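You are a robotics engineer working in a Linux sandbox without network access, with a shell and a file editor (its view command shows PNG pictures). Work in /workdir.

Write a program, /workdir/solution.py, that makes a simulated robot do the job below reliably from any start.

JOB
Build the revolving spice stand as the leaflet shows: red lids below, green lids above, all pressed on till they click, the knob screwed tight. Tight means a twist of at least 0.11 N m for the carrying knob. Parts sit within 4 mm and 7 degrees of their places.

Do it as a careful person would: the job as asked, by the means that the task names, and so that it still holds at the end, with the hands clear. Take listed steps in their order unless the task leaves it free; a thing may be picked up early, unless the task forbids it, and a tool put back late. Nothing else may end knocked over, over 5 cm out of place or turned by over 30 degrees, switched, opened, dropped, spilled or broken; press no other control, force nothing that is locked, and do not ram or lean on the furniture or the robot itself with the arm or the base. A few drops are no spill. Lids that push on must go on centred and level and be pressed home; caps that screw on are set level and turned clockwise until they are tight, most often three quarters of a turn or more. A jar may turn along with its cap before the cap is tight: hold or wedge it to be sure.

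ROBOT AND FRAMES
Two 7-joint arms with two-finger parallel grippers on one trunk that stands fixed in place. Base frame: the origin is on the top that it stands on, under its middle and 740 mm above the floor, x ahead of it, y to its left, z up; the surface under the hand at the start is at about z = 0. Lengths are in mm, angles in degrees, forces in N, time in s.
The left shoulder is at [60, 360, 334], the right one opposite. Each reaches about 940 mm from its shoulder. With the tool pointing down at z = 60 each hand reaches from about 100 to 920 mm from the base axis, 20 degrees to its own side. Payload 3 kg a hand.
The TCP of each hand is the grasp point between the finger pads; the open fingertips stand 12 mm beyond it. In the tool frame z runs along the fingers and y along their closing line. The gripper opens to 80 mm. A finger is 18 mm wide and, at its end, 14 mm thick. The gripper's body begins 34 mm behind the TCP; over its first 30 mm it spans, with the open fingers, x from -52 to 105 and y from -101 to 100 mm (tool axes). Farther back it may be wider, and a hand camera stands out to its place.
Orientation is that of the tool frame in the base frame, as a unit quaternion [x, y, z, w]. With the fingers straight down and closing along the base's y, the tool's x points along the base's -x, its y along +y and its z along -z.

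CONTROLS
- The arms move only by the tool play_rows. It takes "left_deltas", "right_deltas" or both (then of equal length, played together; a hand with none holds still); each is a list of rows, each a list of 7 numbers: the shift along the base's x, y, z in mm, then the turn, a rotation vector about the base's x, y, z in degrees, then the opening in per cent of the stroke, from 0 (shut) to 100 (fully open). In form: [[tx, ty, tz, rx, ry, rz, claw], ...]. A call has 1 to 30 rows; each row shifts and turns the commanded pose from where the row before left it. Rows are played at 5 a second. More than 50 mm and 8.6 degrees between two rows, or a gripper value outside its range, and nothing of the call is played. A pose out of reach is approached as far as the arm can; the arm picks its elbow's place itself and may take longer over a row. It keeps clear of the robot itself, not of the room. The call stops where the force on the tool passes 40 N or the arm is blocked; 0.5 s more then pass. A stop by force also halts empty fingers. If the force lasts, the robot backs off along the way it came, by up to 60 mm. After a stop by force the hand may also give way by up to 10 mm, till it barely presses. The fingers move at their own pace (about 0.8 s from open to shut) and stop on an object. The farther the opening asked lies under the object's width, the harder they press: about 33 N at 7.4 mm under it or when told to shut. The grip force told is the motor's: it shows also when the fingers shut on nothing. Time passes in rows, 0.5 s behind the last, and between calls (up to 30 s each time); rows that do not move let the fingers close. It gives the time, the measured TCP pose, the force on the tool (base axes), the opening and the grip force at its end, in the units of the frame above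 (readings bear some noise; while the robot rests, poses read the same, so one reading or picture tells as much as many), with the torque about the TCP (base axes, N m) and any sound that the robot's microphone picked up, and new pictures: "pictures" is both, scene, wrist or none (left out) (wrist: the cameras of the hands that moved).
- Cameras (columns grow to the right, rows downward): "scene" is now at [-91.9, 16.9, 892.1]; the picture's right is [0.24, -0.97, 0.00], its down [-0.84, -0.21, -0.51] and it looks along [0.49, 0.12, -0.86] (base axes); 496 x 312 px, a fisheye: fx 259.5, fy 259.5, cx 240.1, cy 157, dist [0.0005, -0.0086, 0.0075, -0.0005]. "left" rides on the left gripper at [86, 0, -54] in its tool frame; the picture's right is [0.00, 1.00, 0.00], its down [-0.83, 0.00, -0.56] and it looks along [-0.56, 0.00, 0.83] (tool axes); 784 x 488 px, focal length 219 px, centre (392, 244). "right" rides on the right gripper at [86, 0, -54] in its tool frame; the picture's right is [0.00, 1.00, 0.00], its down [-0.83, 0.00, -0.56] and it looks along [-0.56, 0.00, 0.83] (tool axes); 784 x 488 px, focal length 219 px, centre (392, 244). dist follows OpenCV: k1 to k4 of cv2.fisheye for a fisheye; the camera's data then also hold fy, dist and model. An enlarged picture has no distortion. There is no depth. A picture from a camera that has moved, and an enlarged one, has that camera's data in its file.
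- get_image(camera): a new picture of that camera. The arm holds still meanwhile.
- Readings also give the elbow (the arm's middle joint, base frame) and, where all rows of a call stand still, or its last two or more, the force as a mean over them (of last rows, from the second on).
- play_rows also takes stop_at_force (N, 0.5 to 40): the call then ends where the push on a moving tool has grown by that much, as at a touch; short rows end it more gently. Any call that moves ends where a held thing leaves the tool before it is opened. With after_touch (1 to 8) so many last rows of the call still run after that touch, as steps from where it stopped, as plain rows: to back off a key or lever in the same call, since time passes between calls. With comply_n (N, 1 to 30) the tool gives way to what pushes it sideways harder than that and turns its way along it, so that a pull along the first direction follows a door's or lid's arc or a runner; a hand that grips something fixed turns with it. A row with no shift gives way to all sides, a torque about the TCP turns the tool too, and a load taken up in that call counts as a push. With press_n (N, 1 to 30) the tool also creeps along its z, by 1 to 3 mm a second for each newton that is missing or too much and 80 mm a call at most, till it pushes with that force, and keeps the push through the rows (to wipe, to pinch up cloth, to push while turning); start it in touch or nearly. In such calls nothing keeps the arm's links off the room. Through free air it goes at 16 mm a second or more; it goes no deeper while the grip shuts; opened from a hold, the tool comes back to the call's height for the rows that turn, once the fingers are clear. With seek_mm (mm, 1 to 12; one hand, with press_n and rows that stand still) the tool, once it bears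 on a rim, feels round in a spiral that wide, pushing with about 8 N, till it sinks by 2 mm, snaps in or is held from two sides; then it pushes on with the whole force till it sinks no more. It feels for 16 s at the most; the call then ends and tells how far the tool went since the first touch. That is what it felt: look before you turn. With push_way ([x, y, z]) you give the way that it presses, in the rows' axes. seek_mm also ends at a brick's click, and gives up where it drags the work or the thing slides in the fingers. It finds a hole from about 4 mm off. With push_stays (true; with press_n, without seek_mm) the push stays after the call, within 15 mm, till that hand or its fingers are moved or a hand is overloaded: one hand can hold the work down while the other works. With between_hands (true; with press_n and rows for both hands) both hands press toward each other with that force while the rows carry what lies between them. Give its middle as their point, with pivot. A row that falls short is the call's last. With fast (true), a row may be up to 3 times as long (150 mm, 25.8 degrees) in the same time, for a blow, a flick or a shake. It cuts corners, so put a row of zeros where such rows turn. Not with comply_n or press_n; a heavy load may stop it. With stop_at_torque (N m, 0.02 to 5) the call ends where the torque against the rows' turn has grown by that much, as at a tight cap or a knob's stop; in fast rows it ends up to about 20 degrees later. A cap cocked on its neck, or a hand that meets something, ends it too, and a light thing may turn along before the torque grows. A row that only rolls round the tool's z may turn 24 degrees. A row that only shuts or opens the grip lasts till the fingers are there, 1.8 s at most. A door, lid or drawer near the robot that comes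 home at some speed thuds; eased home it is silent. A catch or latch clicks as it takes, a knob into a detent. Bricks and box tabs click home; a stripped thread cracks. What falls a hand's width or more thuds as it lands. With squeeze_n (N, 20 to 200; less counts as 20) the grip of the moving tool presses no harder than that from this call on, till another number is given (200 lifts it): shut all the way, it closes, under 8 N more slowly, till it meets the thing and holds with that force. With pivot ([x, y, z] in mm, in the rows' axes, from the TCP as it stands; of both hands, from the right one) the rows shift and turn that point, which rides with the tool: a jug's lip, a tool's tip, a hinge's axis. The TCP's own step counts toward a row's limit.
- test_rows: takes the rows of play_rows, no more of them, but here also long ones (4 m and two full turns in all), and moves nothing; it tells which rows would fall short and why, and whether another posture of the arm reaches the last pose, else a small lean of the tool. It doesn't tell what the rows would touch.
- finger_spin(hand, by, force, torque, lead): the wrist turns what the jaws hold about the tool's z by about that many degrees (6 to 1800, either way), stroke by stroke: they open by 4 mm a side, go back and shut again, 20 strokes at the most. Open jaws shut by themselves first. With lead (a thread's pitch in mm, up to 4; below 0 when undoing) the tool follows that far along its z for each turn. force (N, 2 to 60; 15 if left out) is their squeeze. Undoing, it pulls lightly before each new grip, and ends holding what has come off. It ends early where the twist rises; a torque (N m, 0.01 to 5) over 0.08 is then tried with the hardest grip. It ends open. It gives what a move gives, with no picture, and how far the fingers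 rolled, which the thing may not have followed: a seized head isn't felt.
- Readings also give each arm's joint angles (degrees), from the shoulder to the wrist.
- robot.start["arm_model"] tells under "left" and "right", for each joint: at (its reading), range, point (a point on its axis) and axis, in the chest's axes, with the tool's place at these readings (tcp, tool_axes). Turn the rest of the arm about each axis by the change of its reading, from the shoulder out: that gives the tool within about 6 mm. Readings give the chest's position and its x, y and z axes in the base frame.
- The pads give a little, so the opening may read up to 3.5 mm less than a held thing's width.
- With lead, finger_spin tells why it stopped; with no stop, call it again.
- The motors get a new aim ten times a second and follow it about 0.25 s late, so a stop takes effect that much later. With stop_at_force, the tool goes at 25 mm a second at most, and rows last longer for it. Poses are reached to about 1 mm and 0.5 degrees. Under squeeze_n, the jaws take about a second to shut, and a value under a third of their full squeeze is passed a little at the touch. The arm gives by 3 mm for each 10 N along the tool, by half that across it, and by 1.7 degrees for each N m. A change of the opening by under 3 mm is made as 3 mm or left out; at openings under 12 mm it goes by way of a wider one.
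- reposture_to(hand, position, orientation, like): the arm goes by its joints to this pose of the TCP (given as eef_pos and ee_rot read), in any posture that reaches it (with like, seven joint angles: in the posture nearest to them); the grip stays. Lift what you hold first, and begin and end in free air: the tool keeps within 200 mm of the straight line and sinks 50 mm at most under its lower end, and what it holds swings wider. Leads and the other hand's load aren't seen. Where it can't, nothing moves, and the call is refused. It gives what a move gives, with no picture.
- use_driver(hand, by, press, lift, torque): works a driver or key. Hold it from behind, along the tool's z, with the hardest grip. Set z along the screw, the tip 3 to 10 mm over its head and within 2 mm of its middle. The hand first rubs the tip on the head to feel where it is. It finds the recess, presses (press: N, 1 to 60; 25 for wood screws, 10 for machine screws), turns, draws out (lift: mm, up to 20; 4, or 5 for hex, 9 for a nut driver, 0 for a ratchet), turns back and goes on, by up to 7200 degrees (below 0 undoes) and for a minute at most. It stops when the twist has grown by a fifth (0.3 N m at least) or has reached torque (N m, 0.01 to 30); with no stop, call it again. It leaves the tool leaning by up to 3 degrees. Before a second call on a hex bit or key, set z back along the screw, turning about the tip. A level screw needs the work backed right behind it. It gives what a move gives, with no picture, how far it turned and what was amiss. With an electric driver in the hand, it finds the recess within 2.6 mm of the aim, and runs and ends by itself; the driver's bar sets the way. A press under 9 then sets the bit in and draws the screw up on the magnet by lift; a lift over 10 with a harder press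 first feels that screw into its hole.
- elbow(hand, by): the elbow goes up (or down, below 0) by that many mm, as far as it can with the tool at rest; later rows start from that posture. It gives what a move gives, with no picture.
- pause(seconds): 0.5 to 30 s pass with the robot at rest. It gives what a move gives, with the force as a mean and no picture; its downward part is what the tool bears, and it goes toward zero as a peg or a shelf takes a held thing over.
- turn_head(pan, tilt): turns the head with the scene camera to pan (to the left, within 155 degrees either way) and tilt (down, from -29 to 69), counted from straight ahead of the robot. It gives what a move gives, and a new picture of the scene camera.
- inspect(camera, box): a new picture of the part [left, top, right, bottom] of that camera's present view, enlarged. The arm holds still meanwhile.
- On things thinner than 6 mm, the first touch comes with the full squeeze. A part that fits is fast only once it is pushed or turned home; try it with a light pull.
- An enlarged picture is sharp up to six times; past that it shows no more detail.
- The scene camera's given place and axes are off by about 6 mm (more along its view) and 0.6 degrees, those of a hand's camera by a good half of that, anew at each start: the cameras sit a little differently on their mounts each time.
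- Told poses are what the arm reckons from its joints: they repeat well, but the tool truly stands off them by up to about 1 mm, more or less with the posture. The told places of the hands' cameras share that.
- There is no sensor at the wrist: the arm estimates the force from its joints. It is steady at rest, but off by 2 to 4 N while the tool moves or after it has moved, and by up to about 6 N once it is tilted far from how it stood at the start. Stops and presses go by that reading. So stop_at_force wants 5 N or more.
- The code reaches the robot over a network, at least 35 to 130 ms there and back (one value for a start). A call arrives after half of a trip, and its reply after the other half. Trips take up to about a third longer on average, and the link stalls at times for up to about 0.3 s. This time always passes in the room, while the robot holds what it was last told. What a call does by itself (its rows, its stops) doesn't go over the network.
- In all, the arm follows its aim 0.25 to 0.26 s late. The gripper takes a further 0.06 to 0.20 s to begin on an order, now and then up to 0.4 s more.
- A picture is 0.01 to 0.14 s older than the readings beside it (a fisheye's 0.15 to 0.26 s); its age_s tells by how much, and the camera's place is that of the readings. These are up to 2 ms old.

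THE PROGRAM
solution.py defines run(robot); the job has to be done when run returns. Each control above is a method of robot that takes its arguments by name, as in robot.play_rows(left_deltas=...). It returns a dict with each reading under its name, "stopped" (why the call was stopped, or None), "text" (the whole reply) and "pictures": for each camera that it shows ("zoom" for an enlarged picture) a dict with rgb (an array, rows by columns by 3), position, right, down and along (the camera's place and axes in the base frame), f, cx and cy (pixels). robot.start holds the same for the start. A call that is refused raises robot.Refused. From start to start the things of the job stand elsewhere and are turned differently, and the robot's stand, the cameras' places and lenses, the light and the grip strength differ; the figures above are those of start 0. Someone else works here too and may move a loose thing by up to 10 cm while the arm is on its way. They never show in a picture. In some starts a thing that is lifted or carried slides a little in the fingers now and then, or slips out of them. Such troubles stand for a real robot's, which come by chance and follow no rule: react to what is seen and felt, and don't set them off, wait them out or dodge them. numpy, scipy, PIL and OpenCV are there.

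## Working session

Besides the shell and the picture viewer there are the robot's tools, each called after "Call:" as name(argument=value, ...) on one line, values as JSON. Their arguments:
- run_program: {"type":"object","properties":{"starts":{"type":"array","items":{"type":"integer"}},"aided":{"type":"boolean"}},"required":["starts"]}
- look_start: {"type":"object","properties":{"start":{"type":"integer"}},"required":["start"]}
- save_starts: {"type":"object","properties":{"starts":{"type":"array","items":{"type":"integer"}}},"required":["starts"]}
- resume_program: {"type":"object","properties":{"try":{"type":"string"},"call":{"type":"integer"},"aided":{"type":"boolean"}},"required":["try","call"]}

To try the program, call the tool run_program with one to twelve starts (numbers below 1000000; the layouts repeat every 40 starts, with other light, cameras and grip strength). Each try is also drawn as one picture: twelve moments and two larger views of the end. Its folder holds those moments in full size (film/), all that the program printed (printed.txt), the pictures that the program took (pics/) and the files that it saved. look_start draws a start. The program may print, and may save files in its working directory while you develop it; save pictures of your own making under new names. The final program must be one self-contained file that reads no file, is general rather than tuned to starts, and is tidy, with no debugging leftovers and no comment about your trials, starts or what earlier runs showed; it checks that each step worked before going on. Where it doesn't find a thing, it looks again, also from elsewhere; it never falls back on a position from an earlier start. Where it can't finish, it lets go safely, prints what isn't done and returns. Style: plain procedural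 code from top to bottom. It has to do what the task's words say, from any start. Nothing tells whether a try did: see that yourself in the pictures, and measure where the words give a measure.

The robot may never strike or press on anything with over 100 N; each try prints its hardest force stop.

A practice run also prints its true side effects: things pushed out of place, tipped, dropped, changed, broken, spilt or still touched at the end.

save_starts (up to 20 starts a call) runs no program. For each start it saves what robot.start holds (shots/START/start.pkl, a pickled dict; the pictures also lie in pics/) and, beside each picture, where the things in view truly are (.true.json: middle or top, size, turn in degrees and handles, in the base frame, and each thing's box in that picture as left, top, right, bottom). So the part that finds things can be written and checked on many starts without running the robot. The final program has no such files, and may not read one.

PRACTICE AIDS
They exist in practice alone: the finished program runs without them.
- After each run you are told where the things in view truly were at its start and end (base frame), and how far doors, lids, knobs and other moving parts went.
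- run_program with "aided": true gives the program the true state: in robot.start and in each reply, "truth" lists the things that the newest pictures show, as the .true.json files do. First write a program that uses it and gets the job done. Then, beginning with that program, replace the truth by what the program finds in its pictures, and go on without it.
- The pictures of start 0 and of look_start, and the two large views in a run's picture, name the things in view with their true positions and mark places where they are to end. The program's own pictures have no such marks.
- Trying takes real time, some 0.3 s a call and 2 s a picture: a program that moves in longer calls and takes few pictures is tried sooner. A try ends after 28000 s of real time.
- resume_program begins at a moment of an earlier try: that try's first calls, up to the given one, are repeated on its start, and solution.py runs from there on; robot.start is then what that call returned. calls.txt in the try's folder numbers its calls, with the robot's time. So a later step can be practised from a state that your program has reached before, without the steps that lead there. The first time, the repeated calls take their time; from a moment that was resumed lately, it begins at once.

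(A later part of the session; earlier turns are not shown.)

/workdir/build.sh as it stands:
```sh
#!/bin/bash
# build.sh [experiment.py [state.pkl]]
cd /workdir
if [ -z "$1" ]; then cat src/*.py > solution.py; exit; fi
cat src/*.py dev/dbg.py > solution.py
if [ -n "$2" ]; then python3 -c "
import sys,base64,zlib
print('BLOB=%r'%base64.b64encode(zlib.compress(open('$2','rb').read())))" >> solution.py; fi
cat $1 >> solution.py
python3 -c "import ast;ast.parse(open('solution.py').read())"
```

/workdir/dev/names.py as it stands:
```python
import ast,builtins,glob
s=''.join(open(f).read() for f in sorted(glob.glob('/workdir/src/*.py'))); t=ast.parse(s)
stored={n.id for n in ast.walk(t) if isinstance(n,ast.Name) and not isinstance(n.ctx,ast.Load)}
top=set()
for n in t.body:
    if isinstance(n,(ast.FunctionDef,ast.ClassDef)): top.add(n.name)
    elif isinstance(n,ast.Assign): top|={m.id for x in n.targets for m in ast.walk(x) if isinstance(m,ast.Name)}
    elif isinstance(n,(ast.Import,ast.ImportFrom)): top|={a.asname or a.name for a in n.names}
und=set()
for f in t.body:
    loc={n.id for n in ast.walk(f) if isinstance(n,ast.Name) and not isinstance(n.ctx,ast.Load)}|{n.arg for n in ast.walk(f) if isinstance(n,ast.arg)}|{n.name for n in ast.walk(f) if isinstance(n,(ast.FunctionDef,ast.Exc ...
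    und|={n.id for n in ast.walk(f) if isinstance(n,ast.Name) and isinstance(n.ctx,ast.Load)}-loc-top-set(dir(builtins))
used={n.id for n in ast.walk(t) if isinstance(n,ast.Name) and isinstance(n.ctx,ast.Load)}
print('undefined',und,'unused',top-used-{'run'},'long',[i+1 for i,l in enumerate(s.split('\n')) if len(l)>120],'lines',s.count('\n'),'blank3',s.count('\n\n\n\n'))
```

```bash
cd /workdir; cat src/40_vision.py; 
```

```text
# ------------------------------------------------------------------ seeing

MOUNT = np.array([86.0, 0.0, -54.0])
MOUNT_AXES = np.array([[0, -0.827, -0.562], [1, 0, 0], [0, -0.562, 0.827]])
ON_TABLE = (30, 30, 0.3, 0.02, 0.02, 30)
IN_HAND = (4, 0.7, 5, 1, 4, 3)
ON_STAND = (30, 30, 1, 0.5, 0.5, 30)
UNBOUND = (30, 30, 10, 2, 2, 30)
ANYHOW = (3, 3, 2, 5, 5, 5)


def corrected(hand, picture):
    """A picture with its camera's place put right and its colours as logarithms."""
    axes = np.stack([picture[k] for k in ('right', 'down', 'along')], 1)
    fix = state['camera fix'][hand]
    return {'eye': picture['position'] + axes @ fix[:3], 'axes': axes @ turned(fix[3:]),
            'f': picture['f'], 'middle': np.array([picture['cx'], picture['cy']]) - 0.5,
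            'log': np.log(picture['rgb'].astype(np.float32) + 8)}


def project(picture, points):
    d = (points - picture['eye']) @ picture['axes']
    return picture['middle'] + picture['f'] * d[..., :2] / np.maximum(d[..., 2:], 1)


def sample(image, pixels):
    """Image values at the pixels; not a number outside it."""
    pixels = pixels.astype(np.float32)
    return cv2.remap(image, pixels[..., 0], pixels[..., 1], cv2.INTER_LINEAR, borderValue=(np.nan,) * 4)


def look(hand, points, margin):
    """An enlarged picture of these points and what lies within margin of them."""
    p, R = pose(hand)
    fix = state['camera fix'][hand]
    axes = R @ MOUNT_AXES
    wide = {'eye': p + R @ MOUNT + axes @ fix[:3], 'axes': axes, 'f': state['focal'][hand],
            'middle': np.array([392.0, 244.0])}
    pixels = project(wide, (points[::3, None] + margin * 0.7 * CORNERS).reshape(-1, 3))
    low = np.clip(pixels.min(0), 0, [740, 450])
    high = np.clip(pixels.max(0), low + [40, 30], [784, 488])
    box = [int(v) for v in (*low, *high)]
    return corrected(hand, call('inspect', camera=hand, box=box)['pictures']['zoom'])


def rides_on(other, part):
    return part['kind'] == 'carousel' and other.get('cup') is not None and other['tier'] == part.get('tier')


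def screens(hand, part):
    """What may hide a part from a hand's camera, as (p, R, cylinders)."""
    p, R = pose(hand)
    fingers = [(r, low, high, 0, s * (opening(hand) / 2 + y))
               for s in (1, -1) for r, low, high, y in ((12, -12, 13, 7), (16, -36, -12, 15))]
    others = [other for other in standing() + [carried(hand)]
              if other is not None and apart(other['p'], part['p']) < 200 and not rides_on(other, part)
              and not (other['kind'] == part['kind'] and np.linalg.norm(other['p'] - part['p']) < 20)
              and not (part['kind'] == 'rod' and other['kind'] == 'foot')]
    return [(p, R, fingers)] + [(other['p'], other['R'], PIECES[other['kind']]) for other in others]


def own_screens(part):
    """The cylinders that move with a part and may hide some of it, a carousel's jars and lids included."""
    own = [(r - 1, low + 2.5, high - 2.5, x, y) for r, low, high, x, y in PIECES[part['kind']] if high > low + 5]
    for other in state['built']:
        if rides_on(other, part):
            x, y, z = (other['p'] - part['p']) @ part['R']
            own += [(r, z + low, z + high, x, y) for r, low, high, _, _ in PIECES[other['kind']]]
    return own


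def hidden(eye, points, screens):
    """Which of the points lie behind a screen."""
    behind = np.zeros(len(points), bool)
    for p, R, cylinders in screens:
        ray = (points - eye) @ R
        last = 1 - 3 / np.linalg.norm(ray, axis=1)
        for radius, low, high, x, y in cylinders:
            start = (eye - p) @ R - [x, y, 0]
            enter, leave = np.sort(np.clip(([[low], [high]] - start[2]) / (ray[:, 2] + 1e-9), 0, last), 0)
            nearest = np.clip(-(ray[:, :2] @ start[:2]) / (np.square(ray[:, :2]).sum(1) + 1e-9), enter, leave)
            behind |= (leave > enter) & (np.linalg.norm(start[:2] + nearest[:, None] * ray[:, :2], axis=1) < radius)
    return behind


def circle(radius, middle, angles, sign=1):
    """Edge points with their tangents; the brighter side lies inside for sign 1."""
    return np.hstack([radius * level(angles) + middle, sign * level(angles + 90)])


def silhouette(kind, eye):
    """Points and tangents of a part's outline for an eye in its own frame."""
    profile = np.array(PROFILE[kind], float)
    run = unit(np.diff(profile, axis=0))
    toward = bearing(eye)
    facing = profile[:-1, 0] * run[:, 1] + run[:, 0] * (eye[2] - profile[:-1, 1])
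    seen = np.degrees(np.arccos(np.clip(facing / np.maximum(run[:, 1] * np.hypot(*eye[:2]), 1e-6), -1, 1)))
    spacing = np.clip(RADIUS[kind] / 20, 0.3, 2)
    found = []
    for j, (r, z) in enumerate(profile[:-1]):
        if run[j, 1] > 0.99 and 0 < seen[j] < 180:
            z_along = np.arange(z + 1, profile[j + 1, 1] - 0.5, spacing * 1.5)[:, None]
            for s in (1, -1):
                found.append(np.hstack([r * level(toward + s * seen[j]) + UP * z_along, s * UP + 0 * z_along]))
        if j and run[j - 1, 0] * run[j, 1] > run[j - 1, 1] * run[j, 0]:
            angles = np.arange(-180, 180, np.degrees(spacing / r))
            below, above = abs(angles) < seen[j - 1], abs(angles) < seen[j]
            found.append(circle(r, z * UP, toward + angles[above & ~below]))
            found.append(circle(r, z * UP, toward + angles[below & ~above], -1))
    return found


def edges(kind, eye):
    """A part's outline and, for an eye above it or close to it, the edges on its top."""
    found = [] if kind == 'rod' else silhouette(kind, eye)
    if kind != 'jar' or eye[2] - HEIGHT[kind] > 0.5 * np.hypot(*eye[:2]) or np.linalg.norm(eye - 50 * UP) < 125:
        for radius, middle, reach, step, sign in MARKS.get(kind, ()):
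            found.append(circle(radius, middle, bearing(eye) + np.arange(-reach, reach, float(step)), sign))
    return np.concatenate(found)


def outline(picture, kind, p, R):
    """A part's edge points, their pixels, and the image directions toward the darker side.

    The black knob shows no edge where more of it lies behind.
    """
    eye = picture['eye']
    found = edges(kind, (eye - p) @ R)
    points = p + found[:, :3] @ R.T
    beyond = 2 * points - eye if kind == 'knob' else points
    in_view = ~hidden(eye, points, picture['screens']) & ~hidden(eye, beyond, [(p, R, picture['own'])])
    found, points = (found[in_view], points[in_view]) if in_view.sum() > 20 else (found, points)
    pixels = project(picture, points)
    along = unit(project(picture, points + 0.1 * found[:, 3:] @ R.T) - pixels)
    return points, pixels, np.stack([-along[:, 1], along[:, 0]], 1)


def slopes(picture, kind, blur):
    """How steeply the part's tint changes across and down the picture, as the height of a step."""
    tint = cv2.GaussianBlur(picture['log'] @ np.float32(TINT[kind]), (0, 0), blur)
    return np.dstack(np.gradient(tint)[::-1]) * np.float32(2.5 * blur)


def step_at(slope, kind, pixels, normals):
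    fall = -np.nan_to_num((sample(slope, pixels) * normals).sum(-1))
    return abs(fall) if kind == 'rod' else fall


def swung(part, angles, axis=UP, pivot=None):
    """The part, turned by each of the angles about an axis."""
    pivot = part['p'] if pivot is None else pivot
    return [{'p': pivot + T @ (part['p'] - pivot), 'R': T @ part['R']} for T in (turned(a * axis) for a in angles)]


def lifted(part, heights):
    return [{'p': part['p'] + height * UP, 'R': part['R']} for height in heights]


def fit(picture, part, freedom, search, guesses=None, frame=np.eye(3)):
    """Fits a part's edges to a picture. Gives the part as seen, with the share of edges that match.

    It is first sought within search of each guess at its pose, then fitted finely;
    freedom tells how readily it is shifted and turned along the axes of frame.
    """
    kind = part['kind']
    scale = picture['f'] / np.linalg.norm(part['p'] + part['R'][:, 2] * HEIGHT[kind] * 0.8 - picture['eye'])
    pitch = np.clip(search / 10, 0.2, max(1.0, search / 30))
    slope = slopes(picture, kind, max(1.0, 0.6 * pitch * scale))
    line = np.arange(-search, search + 0.01, pitch)
    across = np.argsort(freedom[:3], kind='stable')[1:]
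    shifts = np.stack(np.meshgrid(line, line), -1).reshape(-1, 2) @ frame[:, across].T
    best = -np.inf
    for guess in guesses or [part]:
        points, _, normals = outline(picture, kind, guess['p'], guess['R'])
        some = slice(None, None, len(points) // 150 + 1)
        steps = step_at(slope, kind, project(picture, points[some] + shifts[:, None]), normals[some])
        score = np.tanh(steps / 0.12).mean(1)
        if score.max() > best:
            best, p, R = score.max(), guess['p'] + shifts[score.argmax()], guess['R']

    slope = slopes(picture, kind, max(1.0, 0.2 * scale))
    p0, R0 = p, R
    for reach in (0.4, 0.3, 0.3) if kind == 'rod' else (2.0, 1.5, 1.0, 0.7, 0.7):
        points, pixels, normals = outline(picture, kind, p, R)
        offsets = np.linspace(-1, 1, 25) * max(reach * scale, 2.0)
        steps = step_at(slope, kind, pixels[:, None] + normals[:, None] * offsets[:, None], normals[:, None])
        peak = (steps * np.exp(-np.linspace(-1, 1, 25) ** 2))[:, 1:-1].argmax(1) + 1
        before, top, after = (steps[np.arange(len(peak)), peak + i] for i in (-1, 0, 1))
        between_samples = np.clip(0.5 * (after - before) / np.maximum(2 * top - before - after, 1e-6), -1, 1)
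        miss = (offsets[peak] + between_samples * (offsets[1] - offsets[0])) / scale
        strength = np.clip(top / 0.06 - 0.3, 0, 1) * (top >= np.maximum(before, after) * 0.98)
        pull = np.stack([((project(picture, points + 0.1 * e) - pixels) * normals).sum(1) for e in np.eye(3)], 1)
        pull /= 0.1 * scale
        J = np.hstack([pull @ frame, np.radians(np.cross(points - p, pull) @ frame)])
        done = np.concatenate([(p - p0) @ frame, turn_of(R @ R0.T) @ frame])
        prior, move = np.diag(1 / np.square(freedom)), np.zeros(6)
        for _ in range(4):
            weight = strength / (1 + ((miss - J @ move) / (0.25 * reach)) ** 2) * 2000 / len(miss)
            move = np.linalg.solve(J.T @ (J * weight[:, None]) + prior, J.T @ (weight * miss) - prior @ done)
        p, R = p + frame @ move[:3], turned(frame @ move[3:]) @ R
    inside = ~np.isnan(sample(slope, pixels[None])[0, :, 0])
    matched = strength * (abs(miss - J @ move) < max(0.55 * reach, 0.8 / scale))
    return {**part, 'p': p, 'R': R, 'match': matched.sum() / max(inside.sum(), 0.6 * len(miss))}


def right_way(picture, part):
    """The part as it is, or a lid end for end if the end in view shows it to be so."""
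    eye = (picture['eye'] - middle_of(part)) @ part['R']
    if not part['kind'].endswith('lid') or abs(eye[2]) < 0.4 * np.linalg.norm(eye):
        return part
    end = middle_of(part) + np.sign(eye[2]) * part['R'][:, 2] * HEIGHT[part['kind']] / 2
    far_side = level(bearing(eye) + np.arange(120, 241, 10.0)) @ part['R'].T
    light = sample(picture['log'].max(2), project(picture, end + np.arange(14, 20.6, 0.5)[:, None, None] * far_side))
    hollow = np.median(np.nan_to_num(light[3:] - light[:-3]).max(0)) > 0.2
    if hollow == (eye[2] < 0):
        return part
    return {**part, 'p': 2 * middle_of(part) - part['p'], 'R': part['R'] @ about(0, 180)}


def picture_of(hand, part, margin):
    pieces = [piece for piece in PIECES[part['kind']] if piece[0] > 4 or part['kind'] == 'rod']
    outside = np.concatenate([column(*piece) for piece in pieces])
    picture = look(hand, part['p'] + outside @ part['R'].T, margin)
    return {**picture, 'screens': screens(hand, part), 'own': own_screens(part)}


def inspect_part(hand, part, freedom, search, guesses=None, frame=np.eye(3)):
    return fit(picture_of(hand, part, search + 3), part, freedom, search, guesses, frame)


def viewpoints(hand, carousel):
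    """For each turn of the hand, the clear poses from which it sees a carousel, as (awkwardness, p, R)."""
    cloud, turns = obstacles(), []
    inward = unit([430, 220 * SIDE[hand], 0] - carousel['p'])
    for yaw, side in ((70, 60), (0, -70), (-70, 60), (-140, -60), (-35, 0), (35, 0)):
        R = pointing(bearing(carousel['p'] - shoulder(hand)) + SIDE[hand] * yaw)
        poses = []
        for pull, height in product((0, 60, 120, 180), (170, 230, 300)):
            p = carousel['p'] + R @ [20, side, -height] - [30, 0, 0] + pull * inward
            q = posture(hand, p, R)
            x, y, z = (carousel['p'] - p - R @ MOUNT) @ R @ MOUNT_AXES
            if q is not None and abs(x) < z and -0.65 * z < y < 0.15 * z and clearance(hand, q, cloud) > 15:
                poses.append((pull + height - 170, p, R))
        turns.append(poses[:4])
    return turns


def calibrate(hand):
    """Finds how the camera really sits on the hand, from several views of one carousel, another after a failure."""
    def awkwardness(part):
        ways = sorted(poses[0][0] if poses else 1000 for poses in viewpoints(hand, part))
        return sum(ways[:4]) + abs(apart(part['p'], shoulder(hand)) - 480)

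    carousels = sorted((part for part in state['loose'] if part['kind'] == 'carousel'), key=awkwardness)
    if not carousels:
        raise Failed('no carousel is to be seen')
    carousel = carousels[(state['surveys'] - 1) // 2 % len(carousels)]
    park(OTHER[hand])
    marks = np.vstack([CUPS + CUP_RIM * UP, 30 * UP])
    views = []
    for poses in viewpoints(hand, carousel):
        for _, p, R in poses:
            if len(views) < 4 and travel(hand, p, R, margin=15):
                picture = picture_of(hand, carousel, 17)
                guesses = [guess for one in swung(carousel, (-3, 0, 3)) for guess in lifted(one, range(-12, 13, 3))]
                seen = fit(picture, carousel, UNBOUND, 14, guesses)
                if seen['match'] > 0.4:
                    eye, axes = picture['eye'], picture['axes']
                    views.append((eye, axes, (seen['p'] + marks @ seen['R'].T - eye) @ axes))
                break

    def misses(x):
        true = [x[6], x[7], 0] + marks @ about(2, x[8]).T
        apart_from_true = [eye + (x[:3] + local @ turned(x[3:6]).T) @ axes.T - true for eye, axes, local in views]
        return np.concatenate([np.ravel(apart_from_true), x[:3] * 0.15, x[3:6] * 1.5])

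    if len(views) < 3:
        raise Failed(f'the {hand} camera did not see a carousel well enough')
    result = least_squares(misses, [0, 0, 0, 0, 0, 0, *carousel['p'][:2], bearing(carousel['R'][:, 0])])
    if abs(result.fun[:-6]).max() > 2:
        raise Failed(f'the views of the {hand} camera do not agree')
    state['camera fix'][hand] = state['camera fix'][hand] + result.x[:6]
    state['calibrated'].append(hand)
```

```bash
cd /workdir; cat src/50_survey.py; cat dev/dbg.py dev/none.py dev/peek.py; ls runs | tail -20
```

```text
# ------------------------------------------------------ surveying the table

CELL = 3.0
GRID = np.stack(np.meshgrid(np.arange(0, 900, CELL), np.arange(-921, 921, CELL), [0.0], indexing='ij'), -1)[:, :, 0]
VIEWPOINTS = ((330, 440, 30), (590, 440, 12), (600, 260, 12), (600, 70, 12), (310, 90, 30))


def shades(picture):
    """Redness, lightness and blueness against the table's; not a number where the hand is in view."""
    log = cv2.GaussianBlur(picture['log'], (0, 0), 0.7)
    image = np.dstack([log[..., 0] - log[..., 1], log.mean(2), log[..., 2] - log[..., 0]])
    v, u = np.indices(log.shape[:2])
    side = abs(u - 392)
    image[(v > 395) | ((v > 285) & (side > 55 + 0.3 * (v - 285)) & (side < 135 + 1.1 * (v - 285)))] = np.nan

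    def terms(u, v):
        u, v = u / 392 - 1, v / 244 - 1
        return np.stack([1 + 0 * u, u, v, u * u, u * v, v * v], -1).astype(np.float32)

    cells = GRID[40:235:3, 105:510:3]
    pixels = project(picture, cells)
    values = sample(image, pixels)
    valid = ~np.isnan(values[..., 0])
    A, values = terms(*pixels[valid].T), values[valid]
    miss = values - np.median(values[cells[valid, 0] < 580], 0)
    for tolerance in (2.0, 1.5, 1.0):
        table = (abs(miss) < tolerance * np.array([0.025, 0.25, 0.035])).all(1)
        field = np.linalg.solve(A[table].T @ A[table] + np.diag([0, 1, 1, 3, 3, 3]), A[table].T @ values[table])
        miss = values - A @ field
    return image - terms(u, v) @ field.astype(np.float32)


def top_views(pictures, *heights):
    """What the five steepest pictures show over every cell at each height."""
    views, slants = [], []
    for picture in pictures:
        view = np.array([sample(picture['shades'], project(picture, GRID + z * UP)) for z in heights])
        slant = np.linalg.norm((GRID - picture['eye'])[..., :2], axis=2) / picture['eye'][2]
        slant[np.isnan(view[..., 0]).any(0)] = 9
        view[:, slant > 1.3] = np.nan
        views.append(view)
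        slants.append(slant)
    return np.take_along_axis(np.stack(views, 1), np.argsort(slants, axis=0)[None, :5, ..., None], 1)


def agreed(evidence):
    """The lower median of the views, where there are any."""
    count = (~np.isnan(evidence)).sum(0, keepdims=True)
    return np.nan_to_num(np.take_along_axis(np.sort(evidence, 0), np.maximum(count - 1, 0) // 2, 0)[0])


def ramp(value, zero, one):
    return np.clip((value - zero) / (one - zero), 0, 1)


def disc_mean(image, outer, inner=-1.0):
    n = int(outer / CELL) + 1
    r = CELL * np.hypot(*np.mgrid[-n:n + 1, -n:n + 1])
    kernel = ((r <= outer) & (r > inner)).astype(np.float32)
    return cv2.filter2D(image.astype(np.float32), -1, kernel / kernel.sum())


def spot_score(sign, radius):
    """How much a sign fills a disc and not the ring round it."""
    return disc_mean(sign, radius) - disc_mean(sign, radius + 16, radius + 8)


def near(p, radius):
    return np.hypot(GRID[..., 0] - p[0], GRID[..., 1] - p[1]) < radius


def read_table(pictures):
    """Maps of the table: where it is covered, where by brown card, and how much each cell looks like each part."""
    for picture in pictures:
        picture['shades'] = shades(picture)
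    views = top_views(pictures, 7, 35, 60, 70)
    red, light, blue = np.moveaxis(views[0], -1, 0)
    odd = np.maximum(ramp(abs(red), 0.05, 0.13), ramp(blue, 0.04, 0.12))
    bare = ndimage.binary_opening(ndimage.median_filter(np.nan_to_num(odd, nan=1).min(0), 3) < 0.5, iterations=2)
    labels = ndimage.label(bare)[0]
    bare = labels == np.bincount(labels[bare]).argmax()
    upright = views[:3, ..., 2].min(0)
    scores = {
        'foot': spot_score(agreed(ramp(blue, 0.1, 0.22) * ramp(-light, -0.3, 0)), 63),
        'carousel': spot_score(agreed(ramp(blue, 0.03, 0.1) * ramp(light, -0.3, 0)), 77),
        'red lid': spot_score(agreed(ramp(red, 0.25, 0.5)), 20),
        'green lid': spot_score(agreed(ramp(-red, 0.15, 0.35)), 20),
        'knob': np.maximum(*(spot_score(agreed(ramp(view[..., 2], 0.1, 0.22) * ramp(-view[..., 1], 0.05, 0.3)), 13)
                             for view in views[::3])),
        'spacer': (spot_score(agreed(ramp(views[3, ..., 1], 0.05, 0.3) * ramp(views[3, ..., 2], 0.05, 0.13)), 11)
                   * ramp(disc_mean(agreed(upright), 9), 0, 0.03) - disc_mean(~bare, 30, 18)),
        'jar': spot_score(agreed(ramp(upright, 0.02, 0.14)), 19),
    }
    bulky = disc_mean(disc_mean(bare, 33) < 0.01, 39) > 0.001
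    for kind, score in scores.items():
        score -= np.maximum(disc_mean(~bare, RADIUS[kind] + 26, RADIUS[kind] + 16) - 0.4, 0)
        score[bulky & (RADIUS[kind] < 30)] = 0
    scores['stand'] = spot_score(~bare & near(state['axis'], 190), 80) + 0.15 * near(state['axis'], 12)
    scores['anything'] = disc_mean(~bare & ~bulky, 25)
    return {'bare': bare, 'card': agreed(red) > 0.1, 'scores': scores}


def furniture_of(maps, free):
    """Points on the carton and the leaning leaflet, which stand behind the parts."""
    taken = ~maps['bare'] & free & (GRID[..., 0] > 520)
    blocked = ndimage.binary_dilation(ndimage.binary_opening(taken, np.ones((15, 15))), iterations=6, mask=taken)
    heights = np.zeros(blocked.shape)
    labels, count = ndimage.label(blocked)
    for i in range(1, count + 1):
        piece = labels == i
        front = np.percentile(GRID[piece, 0], 0.5)
        slope = np.clip(15 + 1.9 * (GRID[piece, 0] - front), 0, 275)
        heights[piece] = 125 if maps['card'][piece].mean() > 0.4 else slope
    heights = ndimage.maximum_filter(heights, 5)[::3, ::3]
    solid = heights[..., None] > np.arange(0, 300, 12)
    i, j, k = np.nonzero(solid & ~ndimage.binary_erosion(solid, border_value=1))
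    return GRID[3 * i, 3 * j] + 12 * (k[:, None] + 0.5) * UP


def table_area(bare):
    """The cells where a part may stand, and the back, right and left bounds of the room."""
    sides = GRID[0, bare[50:170].mean(0) > 0.5, 1]
    back = GRID[bare.sum(1) > 25, 0, 0].max()
    free = (GRID[..., 0] < back) & (GRID[..., 1] > sides.min() + 15) & (GRID[..., 1] < sides.max() - 25)
    free &= ~(near((45, 360), 100) | near((45, -360), 100) | near((0, 0), 65))
    return free, (back, sides.min(), sides.max() + 40)


def survey():
    """Pictures of the whole table from above, by both hands, from other places each time."""
    shots = []
    offset = 25 * level(120.0 * state['surveys']) * (state['surveys'] > 0)
    state['surveys'] += 1
    for hand in SIDE:
        park(OTHER[hand])
        state['gap'][hand] = STROKE
        for x, y, tilt in VIEWPOINTS:
            if travel(hand, np.array([x, y * SIDE[hand], 370.0]) + offset, pointing(0, tilt), margin=15):
                shots.append((hand, call('get_image', camera=hand)['pictures'][hand]))
    return shots


def overlook(spot):
    """Brings a camera high over a spot, that of the hand already at work if it can. Gives the hand, or None."""
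    R = pointing(0, 20)
    for hand in sorted(SIDE, key=lambda hand: pose(hand)[0][2]):
        inward, outward = unit([450, 150 * SIDE[hand], 0] - spot), unit((spot - shoulder(hand)) * [1, 1, 0])
        for shift in [far * inward for far in (0, 70, 140, 210)] + [140 * outward, 210 * outward, 300 * inward]:
            p = spot + shift + 330 * UP
            if posture(hand, p, R) is not None:
                park(OTHER[hand])
                if travel(hand, p, R, margin=25):
                    return hand
    return None


def recognise(hand, kind, spot):
    """The part near a spot as a close look shows it, whichever way up it is, with its match."""
    part = resting(kind, spot)
    picture = picture_of(hand, part, 15 if kind == 'carousel' else 60)
    if kind == 'carousel':
        freedom = ON_TABLE if hand in state['calibrated'] else UNBOUND
        part = fit(picture, part, freedom, 14, swung(part, range(-45, 45, 3)))
        propped = [guess for way in range(0, 360, 30)
                   for guess in swung(part, (3, 6, 10), level(way + 90), part['p'] + RADIUS[kind] * level(way))]
        return part if part['match'] > 0.55 else fit(picture, part, ANYHOW, 10, propped)
    fits = [fit(picture, part, ON_TABLE, 18)]
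    if fits[0]['match'] < 0.75:
        part = resting(kind, spot, LYING)
        part = fit(picture, part, ON_TABLE, 30, swung(part, range(0, 360, 10), pivot=spot))
        fits += [fit(picture, part, ON_TABLE, 8, swung(part, range(end - 8, end + 9, 2), pivot=middle_of(part)))
                 for end in (0, 180)]
        fits += [fit(picture, resting(kind, spot, INVERTED), ON_TABLE, 18)] if kind == 'jar' else []
    return right_way(picture, max(fits, key=lambda seen: seen['match']))


def number_of(kind, trust=0.0):
    """How many parts of a kind have been seen with more than that trust."""
    return sum(part['kind'] == kind and part.get('trust', 1) > trust for part in standing())


def peak(score, free):
    cell = np.unravel_index(np.where(free, score, 0).argmax(), score.shape)
    return GRID[cell].copy(), score[cell] * free[cell]


def collect(kind, score, free):
    """Looks closely at the free peaks of a score for the missing parts of a kind, and takes their cells out of free."""
    for _ in range(COUNT[kind] - number_of(kind, 0.75) + 3):
        spot, height = peak(score, free)
        if number_of(kind, 0.75) == COUNT[kind] or height < 0.08:
            return
        score = score * ~near(spot, RADIUS[kind] + 12)
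        hand = overlook(spot)
        part = hand and recognise(hand, kind, spot)
        off = apart(middle_of(part), state['axis']) if part else 0
        doubtful = height < 0.22 or (off < 115 and len(state['built']) > 1)
        if off < 76 or part['match'] < (0.6 if doubtful else 0.36):
            continue
        if all(apart(middle_of(part), middle_of(other)) > 22 for other in state['loose']):
            state['loose'].append({**part, 'trust': part['match'] + height / 2})
            for end in (part['p'], middle_of(part), 2 * middle_of(part) - part['p']):
                free &= ~near(end, RADIUS[kind] + 8)


def take_stock(shots, kinds):
    """Notes where the stand, the loose parts of these kinds and the furniture are."""
    maps = read_table([corrected(*shot) for shot in shots])
    scores = maps['scores']
    free, state['walls'] = table_area(maps['bare'])
    spot, height = peak(scores['foot'], free)
    if len(state['built']) > 1 or (state['pending'] and height < 0.4):
        spot, height = peak(scores['stand'], free)
    if height < 0.4:
        raise Failed('the stand is not to be seen')
    if len(state['built']) < 2 or apart(spot, state['axis']) > 15:
        state['axis'] = spot
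    state['built'] = [renewed(part) for part in state['built']] or [place_of('foot', 0)]
    free &= ~near(state['axis'], 84)

    for part in state['loose']:
        scores[part['kind']] += 0.25 * (near(middle_of(part), 8) & ~maps['bare'])
    state['loose'] = []
    for kind in kinds:
        collect(kind, scores[kind], free)
    for kind in list(kinds)[1:]:
        collect(kind, scores['anything'], free)
    state['furniture'] = furniture_of(maps, free)
    for part in sorted(state['loose'], key=lambda part: part['trust']):
        if number_of(part['kind']) > COUNT[part['kind']]:
            state['loose'] = [other for other in state['loose'] if other is not part]
        else:
            free &= ~near(middle_of(part), RADIUS[part['kind']] + 25)
    unknown = GRID[::3, ::3][((scores['anything'] > 0.45) & free)[::3, ::3]]
    state['unknown'] = np.concatenate([unknown + z * UP for z in range(0, 71, 14)])
# ---- development only
import pickle as _pk, time as _tm, os as _os
np.set_printoptions(linewidth=220,suppress=True,precision=2)
_n={'call':0,'fit':0}
def log(*a):
    with open('trace.txt','a') as f: print('[%d t=%.0f]'%(_n['call'],state['now'].get('t',0) if 'now' in state else 0),*a,file=f)
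_call=call
def call(control,**k):
    _n['call']+=1
    try: r=_call(control,**k)
    except Exception as e:
        log('REFUSED',control,e); raise
    extra=[l for l in r['text'].split('\n') if not l.startswith(('stops so far','hardest press','left_','right_','chest','head','t:','every row','left joints','right joints')) and 'times; it has' not in l and l.strip()]
    opts={a:b for a,b in k.items() if not a.endswith('deltas') and a not in('like','orientation','position','box','camera','hand')}
    h=k.get('hand') or ('left' if 'left_deltas' in k else 'right')
    if control not in('inspect','get_image') and (extra or opts or r.get('stopped')):
        log(control,h,opts,'p',r.get(h+'_eef_pos'),'F',r.get(h+'_ft_force'),'T',r.get(h+'_ft_torque'),'open',r.get(h+'_opening'),'|',' / '.join(extra)[:420])
    return r
_fit=fit
def fit(picture,part,freedom,search,turns=None,frame=np.eye(3)):
    s=_fit(picture,part,freedom,search,turns,frame); _n['fit']+=1
    im=np.clip((np.exp(picture['log'])-8),0,255); im=np.clip(im*(130/im.mean()),0,255).astype(np.uint8)[...,::-1].copy()
    for u,v in outline(picture,part['kind'],s['p'],s['R'])[1][::2]:
        if abs(u)<3000 and abs(v)<3000: cv2.circle(im,(int(u*16),int(v*16)),16,(255,0,255),-1,cv2.LINE_AA,4)
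    im=im[::-1,::-1].copy(); cv2.putText(im,'%d %s %.2f'%(_n['fit'],part['kind'],s['match']),(5,25),0,.8,(0,255,255),2)
    cv2.imwrite('fit_%03d.jpg'%_n['fit'],im,[1,85])
    _pk.dump(({**picture,'log':None,'rgb':cv2.imencode('.png',np.rint(np.exp(picture['log'])-8).astype(np.uint8))[1]},{k:v for k,v in part.items() if k in('kind','p','R')},freedom,search,turns,frame),open('fit_%03d.pkl'%_n['fit'],'wb'))
    log('fit',_n['fit'],part['kind'],'match %.2f'%s['match'],'p',s['p'],'moved',(s['p']-part['p'])@frame,'turn',turn_of(s['R']@part['R'].T)@frame)
    return s
_read=read_table
def read_table(pictures,*a):
    _pk.dump(([{**p,'log':None,'rgb':cv2.imencode('.png',np.rint(np.exp(p['log'])-8).astype(np.uint8))[1]} for p in pictures],[{k:v for k,v in b.items() if k in('kind','p','R')} for b in state['built']]),open('survey_%d.pkl'%state['surveys'],'wb'))
    return _read(pictures,*a)
_stock=take_stock
def take_stock(shots,kinds):
    state['quiet']=True
    _stock(shots,kinds); state['quiet']=len(kinds)<2
    log('survey',len(shots),'walls',np.array(state['walls']),'axis',state['axis'][:2],'n',len(state['loose'])+len(state['built']),'; '.join('%s %d %d%s %.2f'%(p['kind'][:3],*p['p'][:2],' LI'[attitude(p)].strip(),p['match']) for p in state['loose'] if attitude(p) or p['match']<.7))
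def save_state(name):
    keep={k:v for k,v in state.items() if k not in('robot','now','views')}
    keep['_now']={k:v for k,v in state['now'].items() if k.startswith(('left_','right_'))}
    for p in keep['loose']+keep['built']+[l for l in keep['load'].values() if l]: p.pop('picture',None)
    _pk.dump((keep,_n),open(name+'.pkl','wb')); log('SAVED',name)
def load_state(robot,blob):
    import base64,zlib
    keep,n=_pk.loads(zlib.decompress(base64.b64decode(blob))); keep.pop('_now',0); state.update({'snaps':0,'lane':np.zeros((0,3)),**keep},robot=robot,now=dict(robot.start)); _n.update(n)
def _failed(self,*a):
    Exception.__init__(self,*a); log('FAILED',*a); save_state('failed_%d'%_n['call'])
Failed.__init__=_failed
_pick=pick
def pick(hand,part,grip):
    log('PICK',part['kind'],hand,part['p'],'tilt',grip['tilt'],'cpu %.0f'%_tm.process_time()); return _pick(hand,part,grip)
_lower=lower
def lower(hand,by,*a):
    r=_lower(hand,by,*a); c=carried(hand)
    if c: log('LOWER',c['kind'],'by %.0f'%by,a,'rel',c['p']-state['axis'],'lag %.1f'%(pose(hand)[0][2]-state['aim'][hand][0][2]))
    return r
_said=set()
_call2=call
def call(control,**k):
    r=_call2(control,**k)
    _n['truth']=r.get('truth') or _n.get('truth')
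    for t in r.get('truth') or []:
        if state.get('quiet',True) or not any(w in t['name'] for w in('jar','spacer','foot','knob')): continue
        c=np.array(t['centre']); mine=state['loose']+state['built']+[x for x in map(carried,SIDE) if x]+([renewed(state['pending'])] if state['pending'] else [])
        d=min(np.linalg.norm(m['p']+m['R'][:,2]*(81 if m['kind']=='foot' else HEIGHT[m['kind']]/2)-c) for m in mine)
        key=(t['name'],*np.round(c/10))
        if (d>12 or (t.get('tilt',0)>10 and 'knob' not in t['name'] and c[2]<40)) and key not in _said:
            _said.add(key); log('TRUTH unmatched',t['name'],c,'tilt',t.get('tilt'),'d %.0f'%d,'hands',pose('left')[0].round(),pose('right')[0].round())
    return r
_confirm=confirm
def confirm(hand,goal):
    _confirm(hand,goal); log('BUILT',goal['kind'],goal['tier'],goal['cup']); save_state('s%d'%_n['call'])
_likeliest=likeliest
def likeliest(pictures,kind,base):
    f=_likeliest(pictures,kind,base)
    _pk.dump(([{**p,'log':None,'shades':None,'rgb':cv2.imencode('.png',np.rint(np.exp(p['log'])-8).astype(np.uint8))[1]} for p in pictures],base,kind,state['built'],state['loose'],_n.get('truth'),f),open('stray_%04d.pkl'%_n['call'],'wb'))
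    log('SEARCH',kind,'on',base['kind'],base['p'].round(),len(pictures),'->',vs_truth(f)); return f
def vs_truth(f):
    m=middle_of(f); ts=[t for t in _n.get('truth') or [] if f['kind'].split()[-1] in t['name'] and not(f['kind']=='jar' and 'lid' in t['name'])]
    t=min(ts,key=lambda t:np.linalg.norm(m-t['centre']),default=None)
    return 'match %.2f at %s tilt %d'%(f.get('match',0),m.round(),lean(f['R'][:,2]))+(' err %s true tilt %s'%((m-t['centre']).round(),t.get('tilt')) if t else '')
_refine=refine
def refine(hand,part):
    _refine(hand,part); log('REFINED',vs_truth(part))
_rescue=rescue
def rescue(part):
    t=_tm.process_time(); r=_rescue(part); log('RESCUE',part['kind'],r,'cpu %.0f'%(_tm.process_time()-t)); return r
_add=add_part
def add_part(places):
    if 'first' not in _n: _n['first']=1; save_state('first')
    return _add(places)
_slide=slide_stand
def slide_stand(shift):
    log('SLIDE',state['axis'],shift); return _slide(shift)
_rep=reposture
def reposture(hand,p,R,q):
    q0=joints(hand); r=_rep(hand,p,R,q)
    if not r: log('NO REPOSTURE',hand,p,q0,q)
    return r
_unf=unfold
def unfold(hand):
    log('UNFOLD',hand,pose(hand)[0],joints(hand)); return _unf(hand)

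def run(robot):
    t = robot.start['text']
    print(' / '.join(l[:200] for l in t.split('\n') if l.strip() and not l.startswith(('left', 'right', 'chest', 'head pan'))))
    for h in ('left', 'right'):
        print(h, robot.start[h + '_eef_pos'], robot.start[h + '_ee_rot'], robot.start[h + '_opening'], 'F', robot.start[h + '_ft_force'], robot.start[h + '_ft_torque'], robot.start[h + '_joint angles'])
072_start37
072_start38
072_start39
073_start36
074_start36
075_start36
h_11_0.pkl
h_20_1.pkl
h_20_2.pkl
h_22_0.pkl
h_22_1.pkl
h_22_2.pkl
h_23_0.pkl
h_23_1.pkl
h_23_2.pkl
h_24_1.pkl
h_24_2.pkl
h_26_1.pkl
h_26_2.pkl
h_6_0.pkl
```

```bash
cd /workdir; for r in 074 075; do ls runs/${r}_start36; cat runs/${r}_start36/printed.txt | cut -c1-600; done; sed -n '1326,1336p' runs/072_start36/calls.txt | cut -c1-220; cat runs/072_start36/printed.txt
```

```text
calls.txt
film
film.png
oracle.pkl
pics
printed.txt
solution.py
900 121
calls.txt
film
film.png
oracle.pkl
pics
printed.txt
solution.py
600 188
1326 1651.7 s inspect
1327 1652.8 s play_rows
1328 1653.6 s play_rows
1329 1655.0 s play_rows
1330 1655.2 s test_rows
1331 1660.8 s play_rows
1332 1661.6 s play_rows
1333 1662.7 s test_rows
1334 1666.9 s play_rows
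1335 1669.3 s reposture_to
1336 1669.4 s inspect
Planning anew: the right hand finds no way to the jar.
Planning anew: the right hand finds no way to the jar.
Planning anew: the left hand finds no way to the jar.
Planning anew: the right hand finds no way to the jar.
Looking again: things were moved for a fallen jar.
Looking again: the jar is not where it was.
Looking again: the jar is not where it was.
Looking again: the jar is not where it was.
Looking again: a jar had to be drawn out.
Planning anew: the left hand finds no way to the jar.
Looking again: the right hand stopped short: stopped in row 26 (right hand): the arm was blocked (forearm on something outside); the commanded pose is now the measured one.
Looking again: the right hand lost its load.
The stand is built and its knob is tight.
```

```bash
cd /workdir; ./build.sh; python3 dev/names.py; cat dev/H.py | head -80; nproc
```

```text
undefined set() unused set() long [] lines 1993 blank3 0
"""offline planner harness: perfect robot and eyes"""
import sys; sys.path.insert(0,'/workdir/dev')
import S, re, time, copy
from S import *
class R_: 
    class Refused(Exception): pass
LOG=[]
def setpose(hand,p,R):
    n=state['now']; n[hand+'_eef_pos']=p; n[hand+'_ee_rot']=Rotation.from_matrix(R).as_quat()
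    q=posture(hand,p,R)
    if q is not None: n[hand+'_joint angles']=q
def fake(control,**k):
    n=state['now']; r={'stopped':None,'text':'snap'}
    if control=='play_rows':
        hand='left' if 'left_deltas' in k else 'right'; p,R=state['aim'][hand]
        for row in k[hand+'_deltas']: p=p+row[:3]; R=turned(np.array(row[3:6]))@R
        n[hand+'_opening']=max(row[6]*.8,state['grip'][hand]['width'] if state['grip'][hand] else 0)
        l=state['load'][hand]
        if l and 'stop_at_force' in k:
            floor=state['pending']['p'][2] if state['pending'] else -1e9
            z=(p+R@l['p'])[2]
            if z<floor: p=p+(floor-z)*UP; r['stopped']='touch'; state['snaps']+=1
        setpose(hand,p,R)
    elif control=='reposture_to':
        setpose(k['hand'],np.array(k['position']),Rotation.from_quat(k['orientation']).as_matrix()); n[k['hand']+'_joint angles']=np.array(k['like'])
    n.update(r); return r
S.call=fake
S.picture_of=lambda *a:None
S.fit=lambda pic,part,*a,**k:{**part,'match':1.}
S.right_way=lambda pic,part:part
S.check_top=lambda:None
S.tighten=lambda hand:let_go(hand,60)
_pick=S.pick
def pick(hand,part,grip):
    LOG.append('%s%s:%s%d'%(part['kind'][0]+part['kind'][1],' LI'[attitude(part)].strip(),hand[0],grip['tilt'])); return _pick(hand,part,grip)
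S.pick=pick
def layouts():
    out={}
    for f in sorted(glob.glob('/workdir/runs/*/first.pkl')+glob.glob('/workdir/dev/lay/*.pkl')):
        st=pickle.load(open(f,'rb'))[0]; st['lane']=np.zeros((0,3))
        if len(st['loose'])==20: out[int(re.search(r'start(\d+)',f)[1])%40]=st
    return out
def scatter(rng,radius,others):
    fixed=cKDTree(np.concatenate([OWN[OWN[:,2]<100],state['furniture']])[:,:2]); b,r,l=state['walls']; mid=(r+l-40)/2
    while True:
        p=np.array([rng.uniform(60,705),rng.uniform(mid-480,mid+480),0])
        if abs(p[1])<670 and (p[0]>170 or abs(p[1])<280) and fixed.query(p[:2])[0]>radius+28 and all(apart(p,q)>radius+w+28 for q,w in others): return p
def setup(st,seed=0):
    state.clear(); state.update(copy.deepcopy(st)); state['now']={}; state['robot']=R_; state['no way']=[]; state['pending']=None; state['way']=dict.fromkeys(SIDE,UP)
    for h in SIDE: set_hand(h,PARKED); state['gap'][h]=80.; state['grip'][h]=state['load'][h]=None
    if seed:
        rng=np.random.default_rng(seed); small=[p for p in state['loose'] if p['kind']!='carousel']
        spots=[middle_of(p)*[1,1,0] for p in small]; rng.shuffle(spots)
        for p,s in zip(small,spots): p.update(resting(p['kind'],s,attitude(p),rng.uniform(0,360)))
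        for p in state['loose']:
            if p['kind']=='carousel': p['R']=about(2,rng.uniform(0,360))
        cars=[(p['p'],82) for p in state['loose'] if p['kind']=='carousel']
        while True:
            state['axis']=scatter(rng,68,cars)
            if seed%200>=100 or spare_room(state['axis'][None])[0]<25: break
        state['built']=[place_of('foot',0)]; state['a0']=state['axis'].round()[:2].tolist()
        for p in small:
            if apart(middle_of(p),state['axis'])<68+RADIUS[p['kind']]+28:
                p.update(resting(p['kind'],scatter(rng,30,cars+[(state['axis'],68)]+[(middle_of(o),25) for o in small if o is not p]),attitude(p),rng.uniform(0,360)))
def simulate(each=None):
    LOG.clear()
    try:
        for _ in range(60):
            if not open_places(): return 'ok'
            if each: each()
            try: S.add_part(open_places()[0])
            except Blocked as t: LOG.append('[%s]'%t)
            except Failed as t:
                if 'drawn out' not in str(t) or 'stand' not in str(t): raise
                LOG.append('SLIDE'); state['slid']=state.get('slid',0)+1
                for p in state['loose']: p.pop('hemmed in',0); p.pop('moved',0)
        return 'no end'
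    except Failed as t: return str(t)
def one(a):
    n,seed=a; setup(L[n],seed*200+n if seed else 0); t=time.process_time(); r=simulate()
2
```

```bash
cd /workdir; tail -8 dev/H.py; (cd dev; nohup python3 H.py 0 > ../tmp/H0.txt 2>&1 &); cp dev/peek.py solution.py; cat runs/075_start36/solution.py | head -20; tail -3 runs/075_start36/calls.txt; tail -3 runs/074_start36/calls.txt
```

```text
    kind=open_places()[0][0]['kind'] if open_places() else ''
    return '%d/%d %s %s->%s slid %s after %s picks %d cpu %d %s %s'%(n,seed,r,state.get('a0'),state['axis'].round()[:2].tolist(),state.get('slid',0),LOG.index('SLIDE') if 'SLIDE' in LOG else '-',len(LOG),time.process_time()-t,[middle_of(p)[:2].round().tolist() for p in state['loose'] if p['kind']==kind],' '.join(LOG[-6:]) if r!='ok' else '')
L=layouts()
if __name__=='__main__':
    from multiprocessing import Pool
    seeds=[int(s) for s in sys.argv[1].split(',')]; ns=[int(s) for s in sys.argv[2].split(',')] if len(sys.argv)>2 else sorted(L)
    with Pool(2) as P:
        for r in P.imap(one,[(n,s) for s in seeds for n in ns]): print(r,flush=True)
"""Builds the revolving spice stand in the order of its leaflet.

Units are mm, degrees and N. A part is a dict with its kind, the middle of its
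underside p and its rotation R (z along its axis), both in the base frame.
"""
from itertools import product

import cv2
import numpy as np
from scipy import ndimage
from scipy.optimize import least_squares
from scipy.spatial import cKDTree
from scipy.spatial.distance import cdist
from scipy.spatial.transform import Rotation

SIDE = {'left': 1, 'right': -1}
OTHER = {'left': 'right', 'right': 'left'}
UP = np.array([0.0, 0.0, 1.0])
STANDING, LYING, INVERTED = range(3)
STROKE = 80.0
603 94.8 s test_rows
604 95.0 s test_rows
605 95.1 s test_rows
903 125.8 s test_rows
904 125.9 s test_rows
905 126.0 s test_rows
```

Call:
resume_program(try="072_start36", call=1331, aided=true)

```text
start 36: the program ran to its end; ended at 1667 s after 0 calls; force stops 0; side effects: spice knob is still touched; spice lid5 is still touched; picture: runs/076_start36/film.png
truly, at the start (base frame, mm): spice stand foot middle [300.0, -23.0, 81.0], turned -86.0 degrees; jar carousel middle [390.0, 166.0, 15.0], turned 102.0 degrees; spice jar middle [484.0, 385.0, 34.0], turned -86.0 degrees; spice jar middle [237.0, 274.0, 34.0], turned 159.0 degrees; spice jar middle [322.0, 324.0, 34.0], turned 151.0 degrees; spice jar middle [492.0, 311.0, 34.0], turned 39.0 degrees; jar carousel middle [532.0, -240.0, 15.0], turned -12.0 degrees; spice jar middle [74.0, -235.0, 34.0], turned -124.0 degrees; spice jar middle [393.0, -388.0, 34.0], turned -39.0 degrees; spice jar middle [185.0, -307.0, 34.0], turned 54.0 degrees; spice jar middle [262.0, -350.0, 34.0], turned -33.0 degrees; spacer tube middle [314.0, -276.0, 35.0], turned -10.0 degrees; jar lid middle [296.0, -192.0, 9.0], turned 180.0 degrees; jar lid middle [215.0, -183.0, 9.0], turned -28.0 degrees; jar lid middle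 [243.0, 199.0, 9.0], turned 117.0 degrees; jar lid middle [283.0, -464.0, 9.0], turned 19.0 degrees
truly, at the end (base frame, mm): jar carousel middle [300.0, -23.0, 136.0], turned 80.0 degrees; spice jar middle [270.0, 21.0, 58.0], turned 115.0 degrees; spice jar middle [332.0, -65.0, 157.0], turned 137.0 degrees; spice jar middle [256.0, -53.0, 58.0], turned -48.0 degrees; jar carousel middle [300.0, -23.0, 35.0], turned -10.0 degrees; spice jar middle [257.0, -56.0, 159.0], turned -113.0 degrees; spice jar middle [330.0, -67.0, 58.0], turned -171.0 degrees; spice jar middle [271.0, 20.0, 161.0], turned 145.0 degrees; spice jar middle [346.0, 6.0, 158.0], turned -28.0 degrees; jar lid middle [272.0, 19.0, 194.0], turned -31.0 degrees; jar lid middle [333.0, -64.0, 190.0], turned 108.0 degrees; jar lid middle [347.0, 5.0, 191.0], turned -3.0 degrees; jar lid middle [258.0, -57.0, 193.0], turned -113.0 degrees; carrying knob middle [507.0, -140.0, 105.0], turned 90.0 degrees; leaflet middle [654.0, 293.0, 133.0], turned -87.0 degrees
t: 1667.0 / the right forearm leant on something, up to 34 N / hardest press of base, trunk or arm so far: 33 N / stops so far: 1 / stopped in row 26 (right hand): the arm was blocked (forearm on something outside); the commanded pose is now the measured one
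left [472.3, 360.1, 783.0] [0.37, 0.892, 0.101, 0.24] 61.9 F [0.5, -0.5, 1.7] [-0.14, 0.14, 0.22] [0.9, -25.2, -0.5, 85.4, -0.6, 89.7, -44.8]
right [527.0, -125.1, 97.7] [-0.37, 0.907, -0.188, 0.068] 30.8 F [-0.7, -1.7, -3.1] [-0.03, 0.05, 0.14] [87.8, 33.4, -53.2, 135.4, 8.5, 22.3, -12.4]
```

View /workdir/runs/076_start36/film.png

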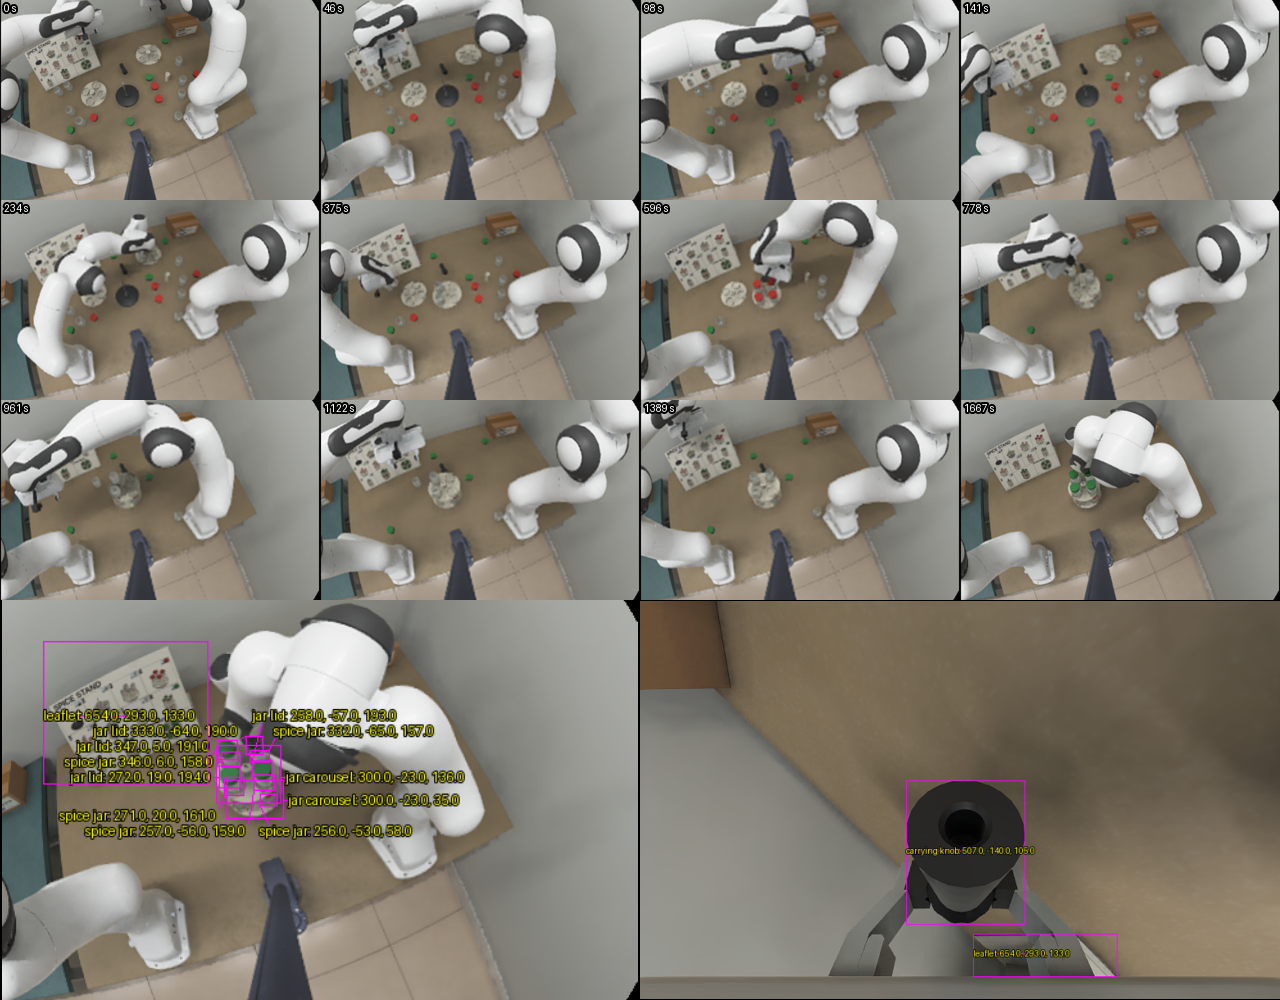

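```bash
cd /workdir; ls runs/076_start36 runs/076_start36/film; cat tmp/H0.txt | cut -c1-200
```

```text
runs/076_start36:
calls.txt
film
film.png
printed.txt
solution.py

runs/076_start36/film:
00_0s.png
01_46s.png
02_98s.png
03_141s.png
04_234s.png
05_375s.png
06_596s.png
07_778s.png
08_961s.png
09_1122s.png
10_1389s.png
11_1667s.png
20/0 ok None->[408.0, -24.0] slid 0 after - picks 23 cpu 24 [] 
21/0 ok None->[378.0, 171.0] slid 0 after - picks 22 cpu 18 [] 
22/0 ok None->[363.0, 39.0] slid 1 after 1 picks 23 cpu 19 [] 
23/0 ok None->[405.0, 186.0] slid 1 after 2 picks 26 cpu 27 [] 
24/0 ok None->[435.0, -33.0] slid 0 after - picks 24 cpu 36 [] 
26/0 ok None->[357.0, -225.0] slid 0 after - picks 24 cpu 29 [] 
31/0 ok None->[411.0, 18.0] slid 0 after - picks 27 cpu 62 [] 
33/0 ok None->[384.0, 21.0] slid 0 after - picks 22 cpu 21 [] 
36/0 ok None->[300.0, -21.0] slid 0 after - picks 25 cpu 34 [] 
```

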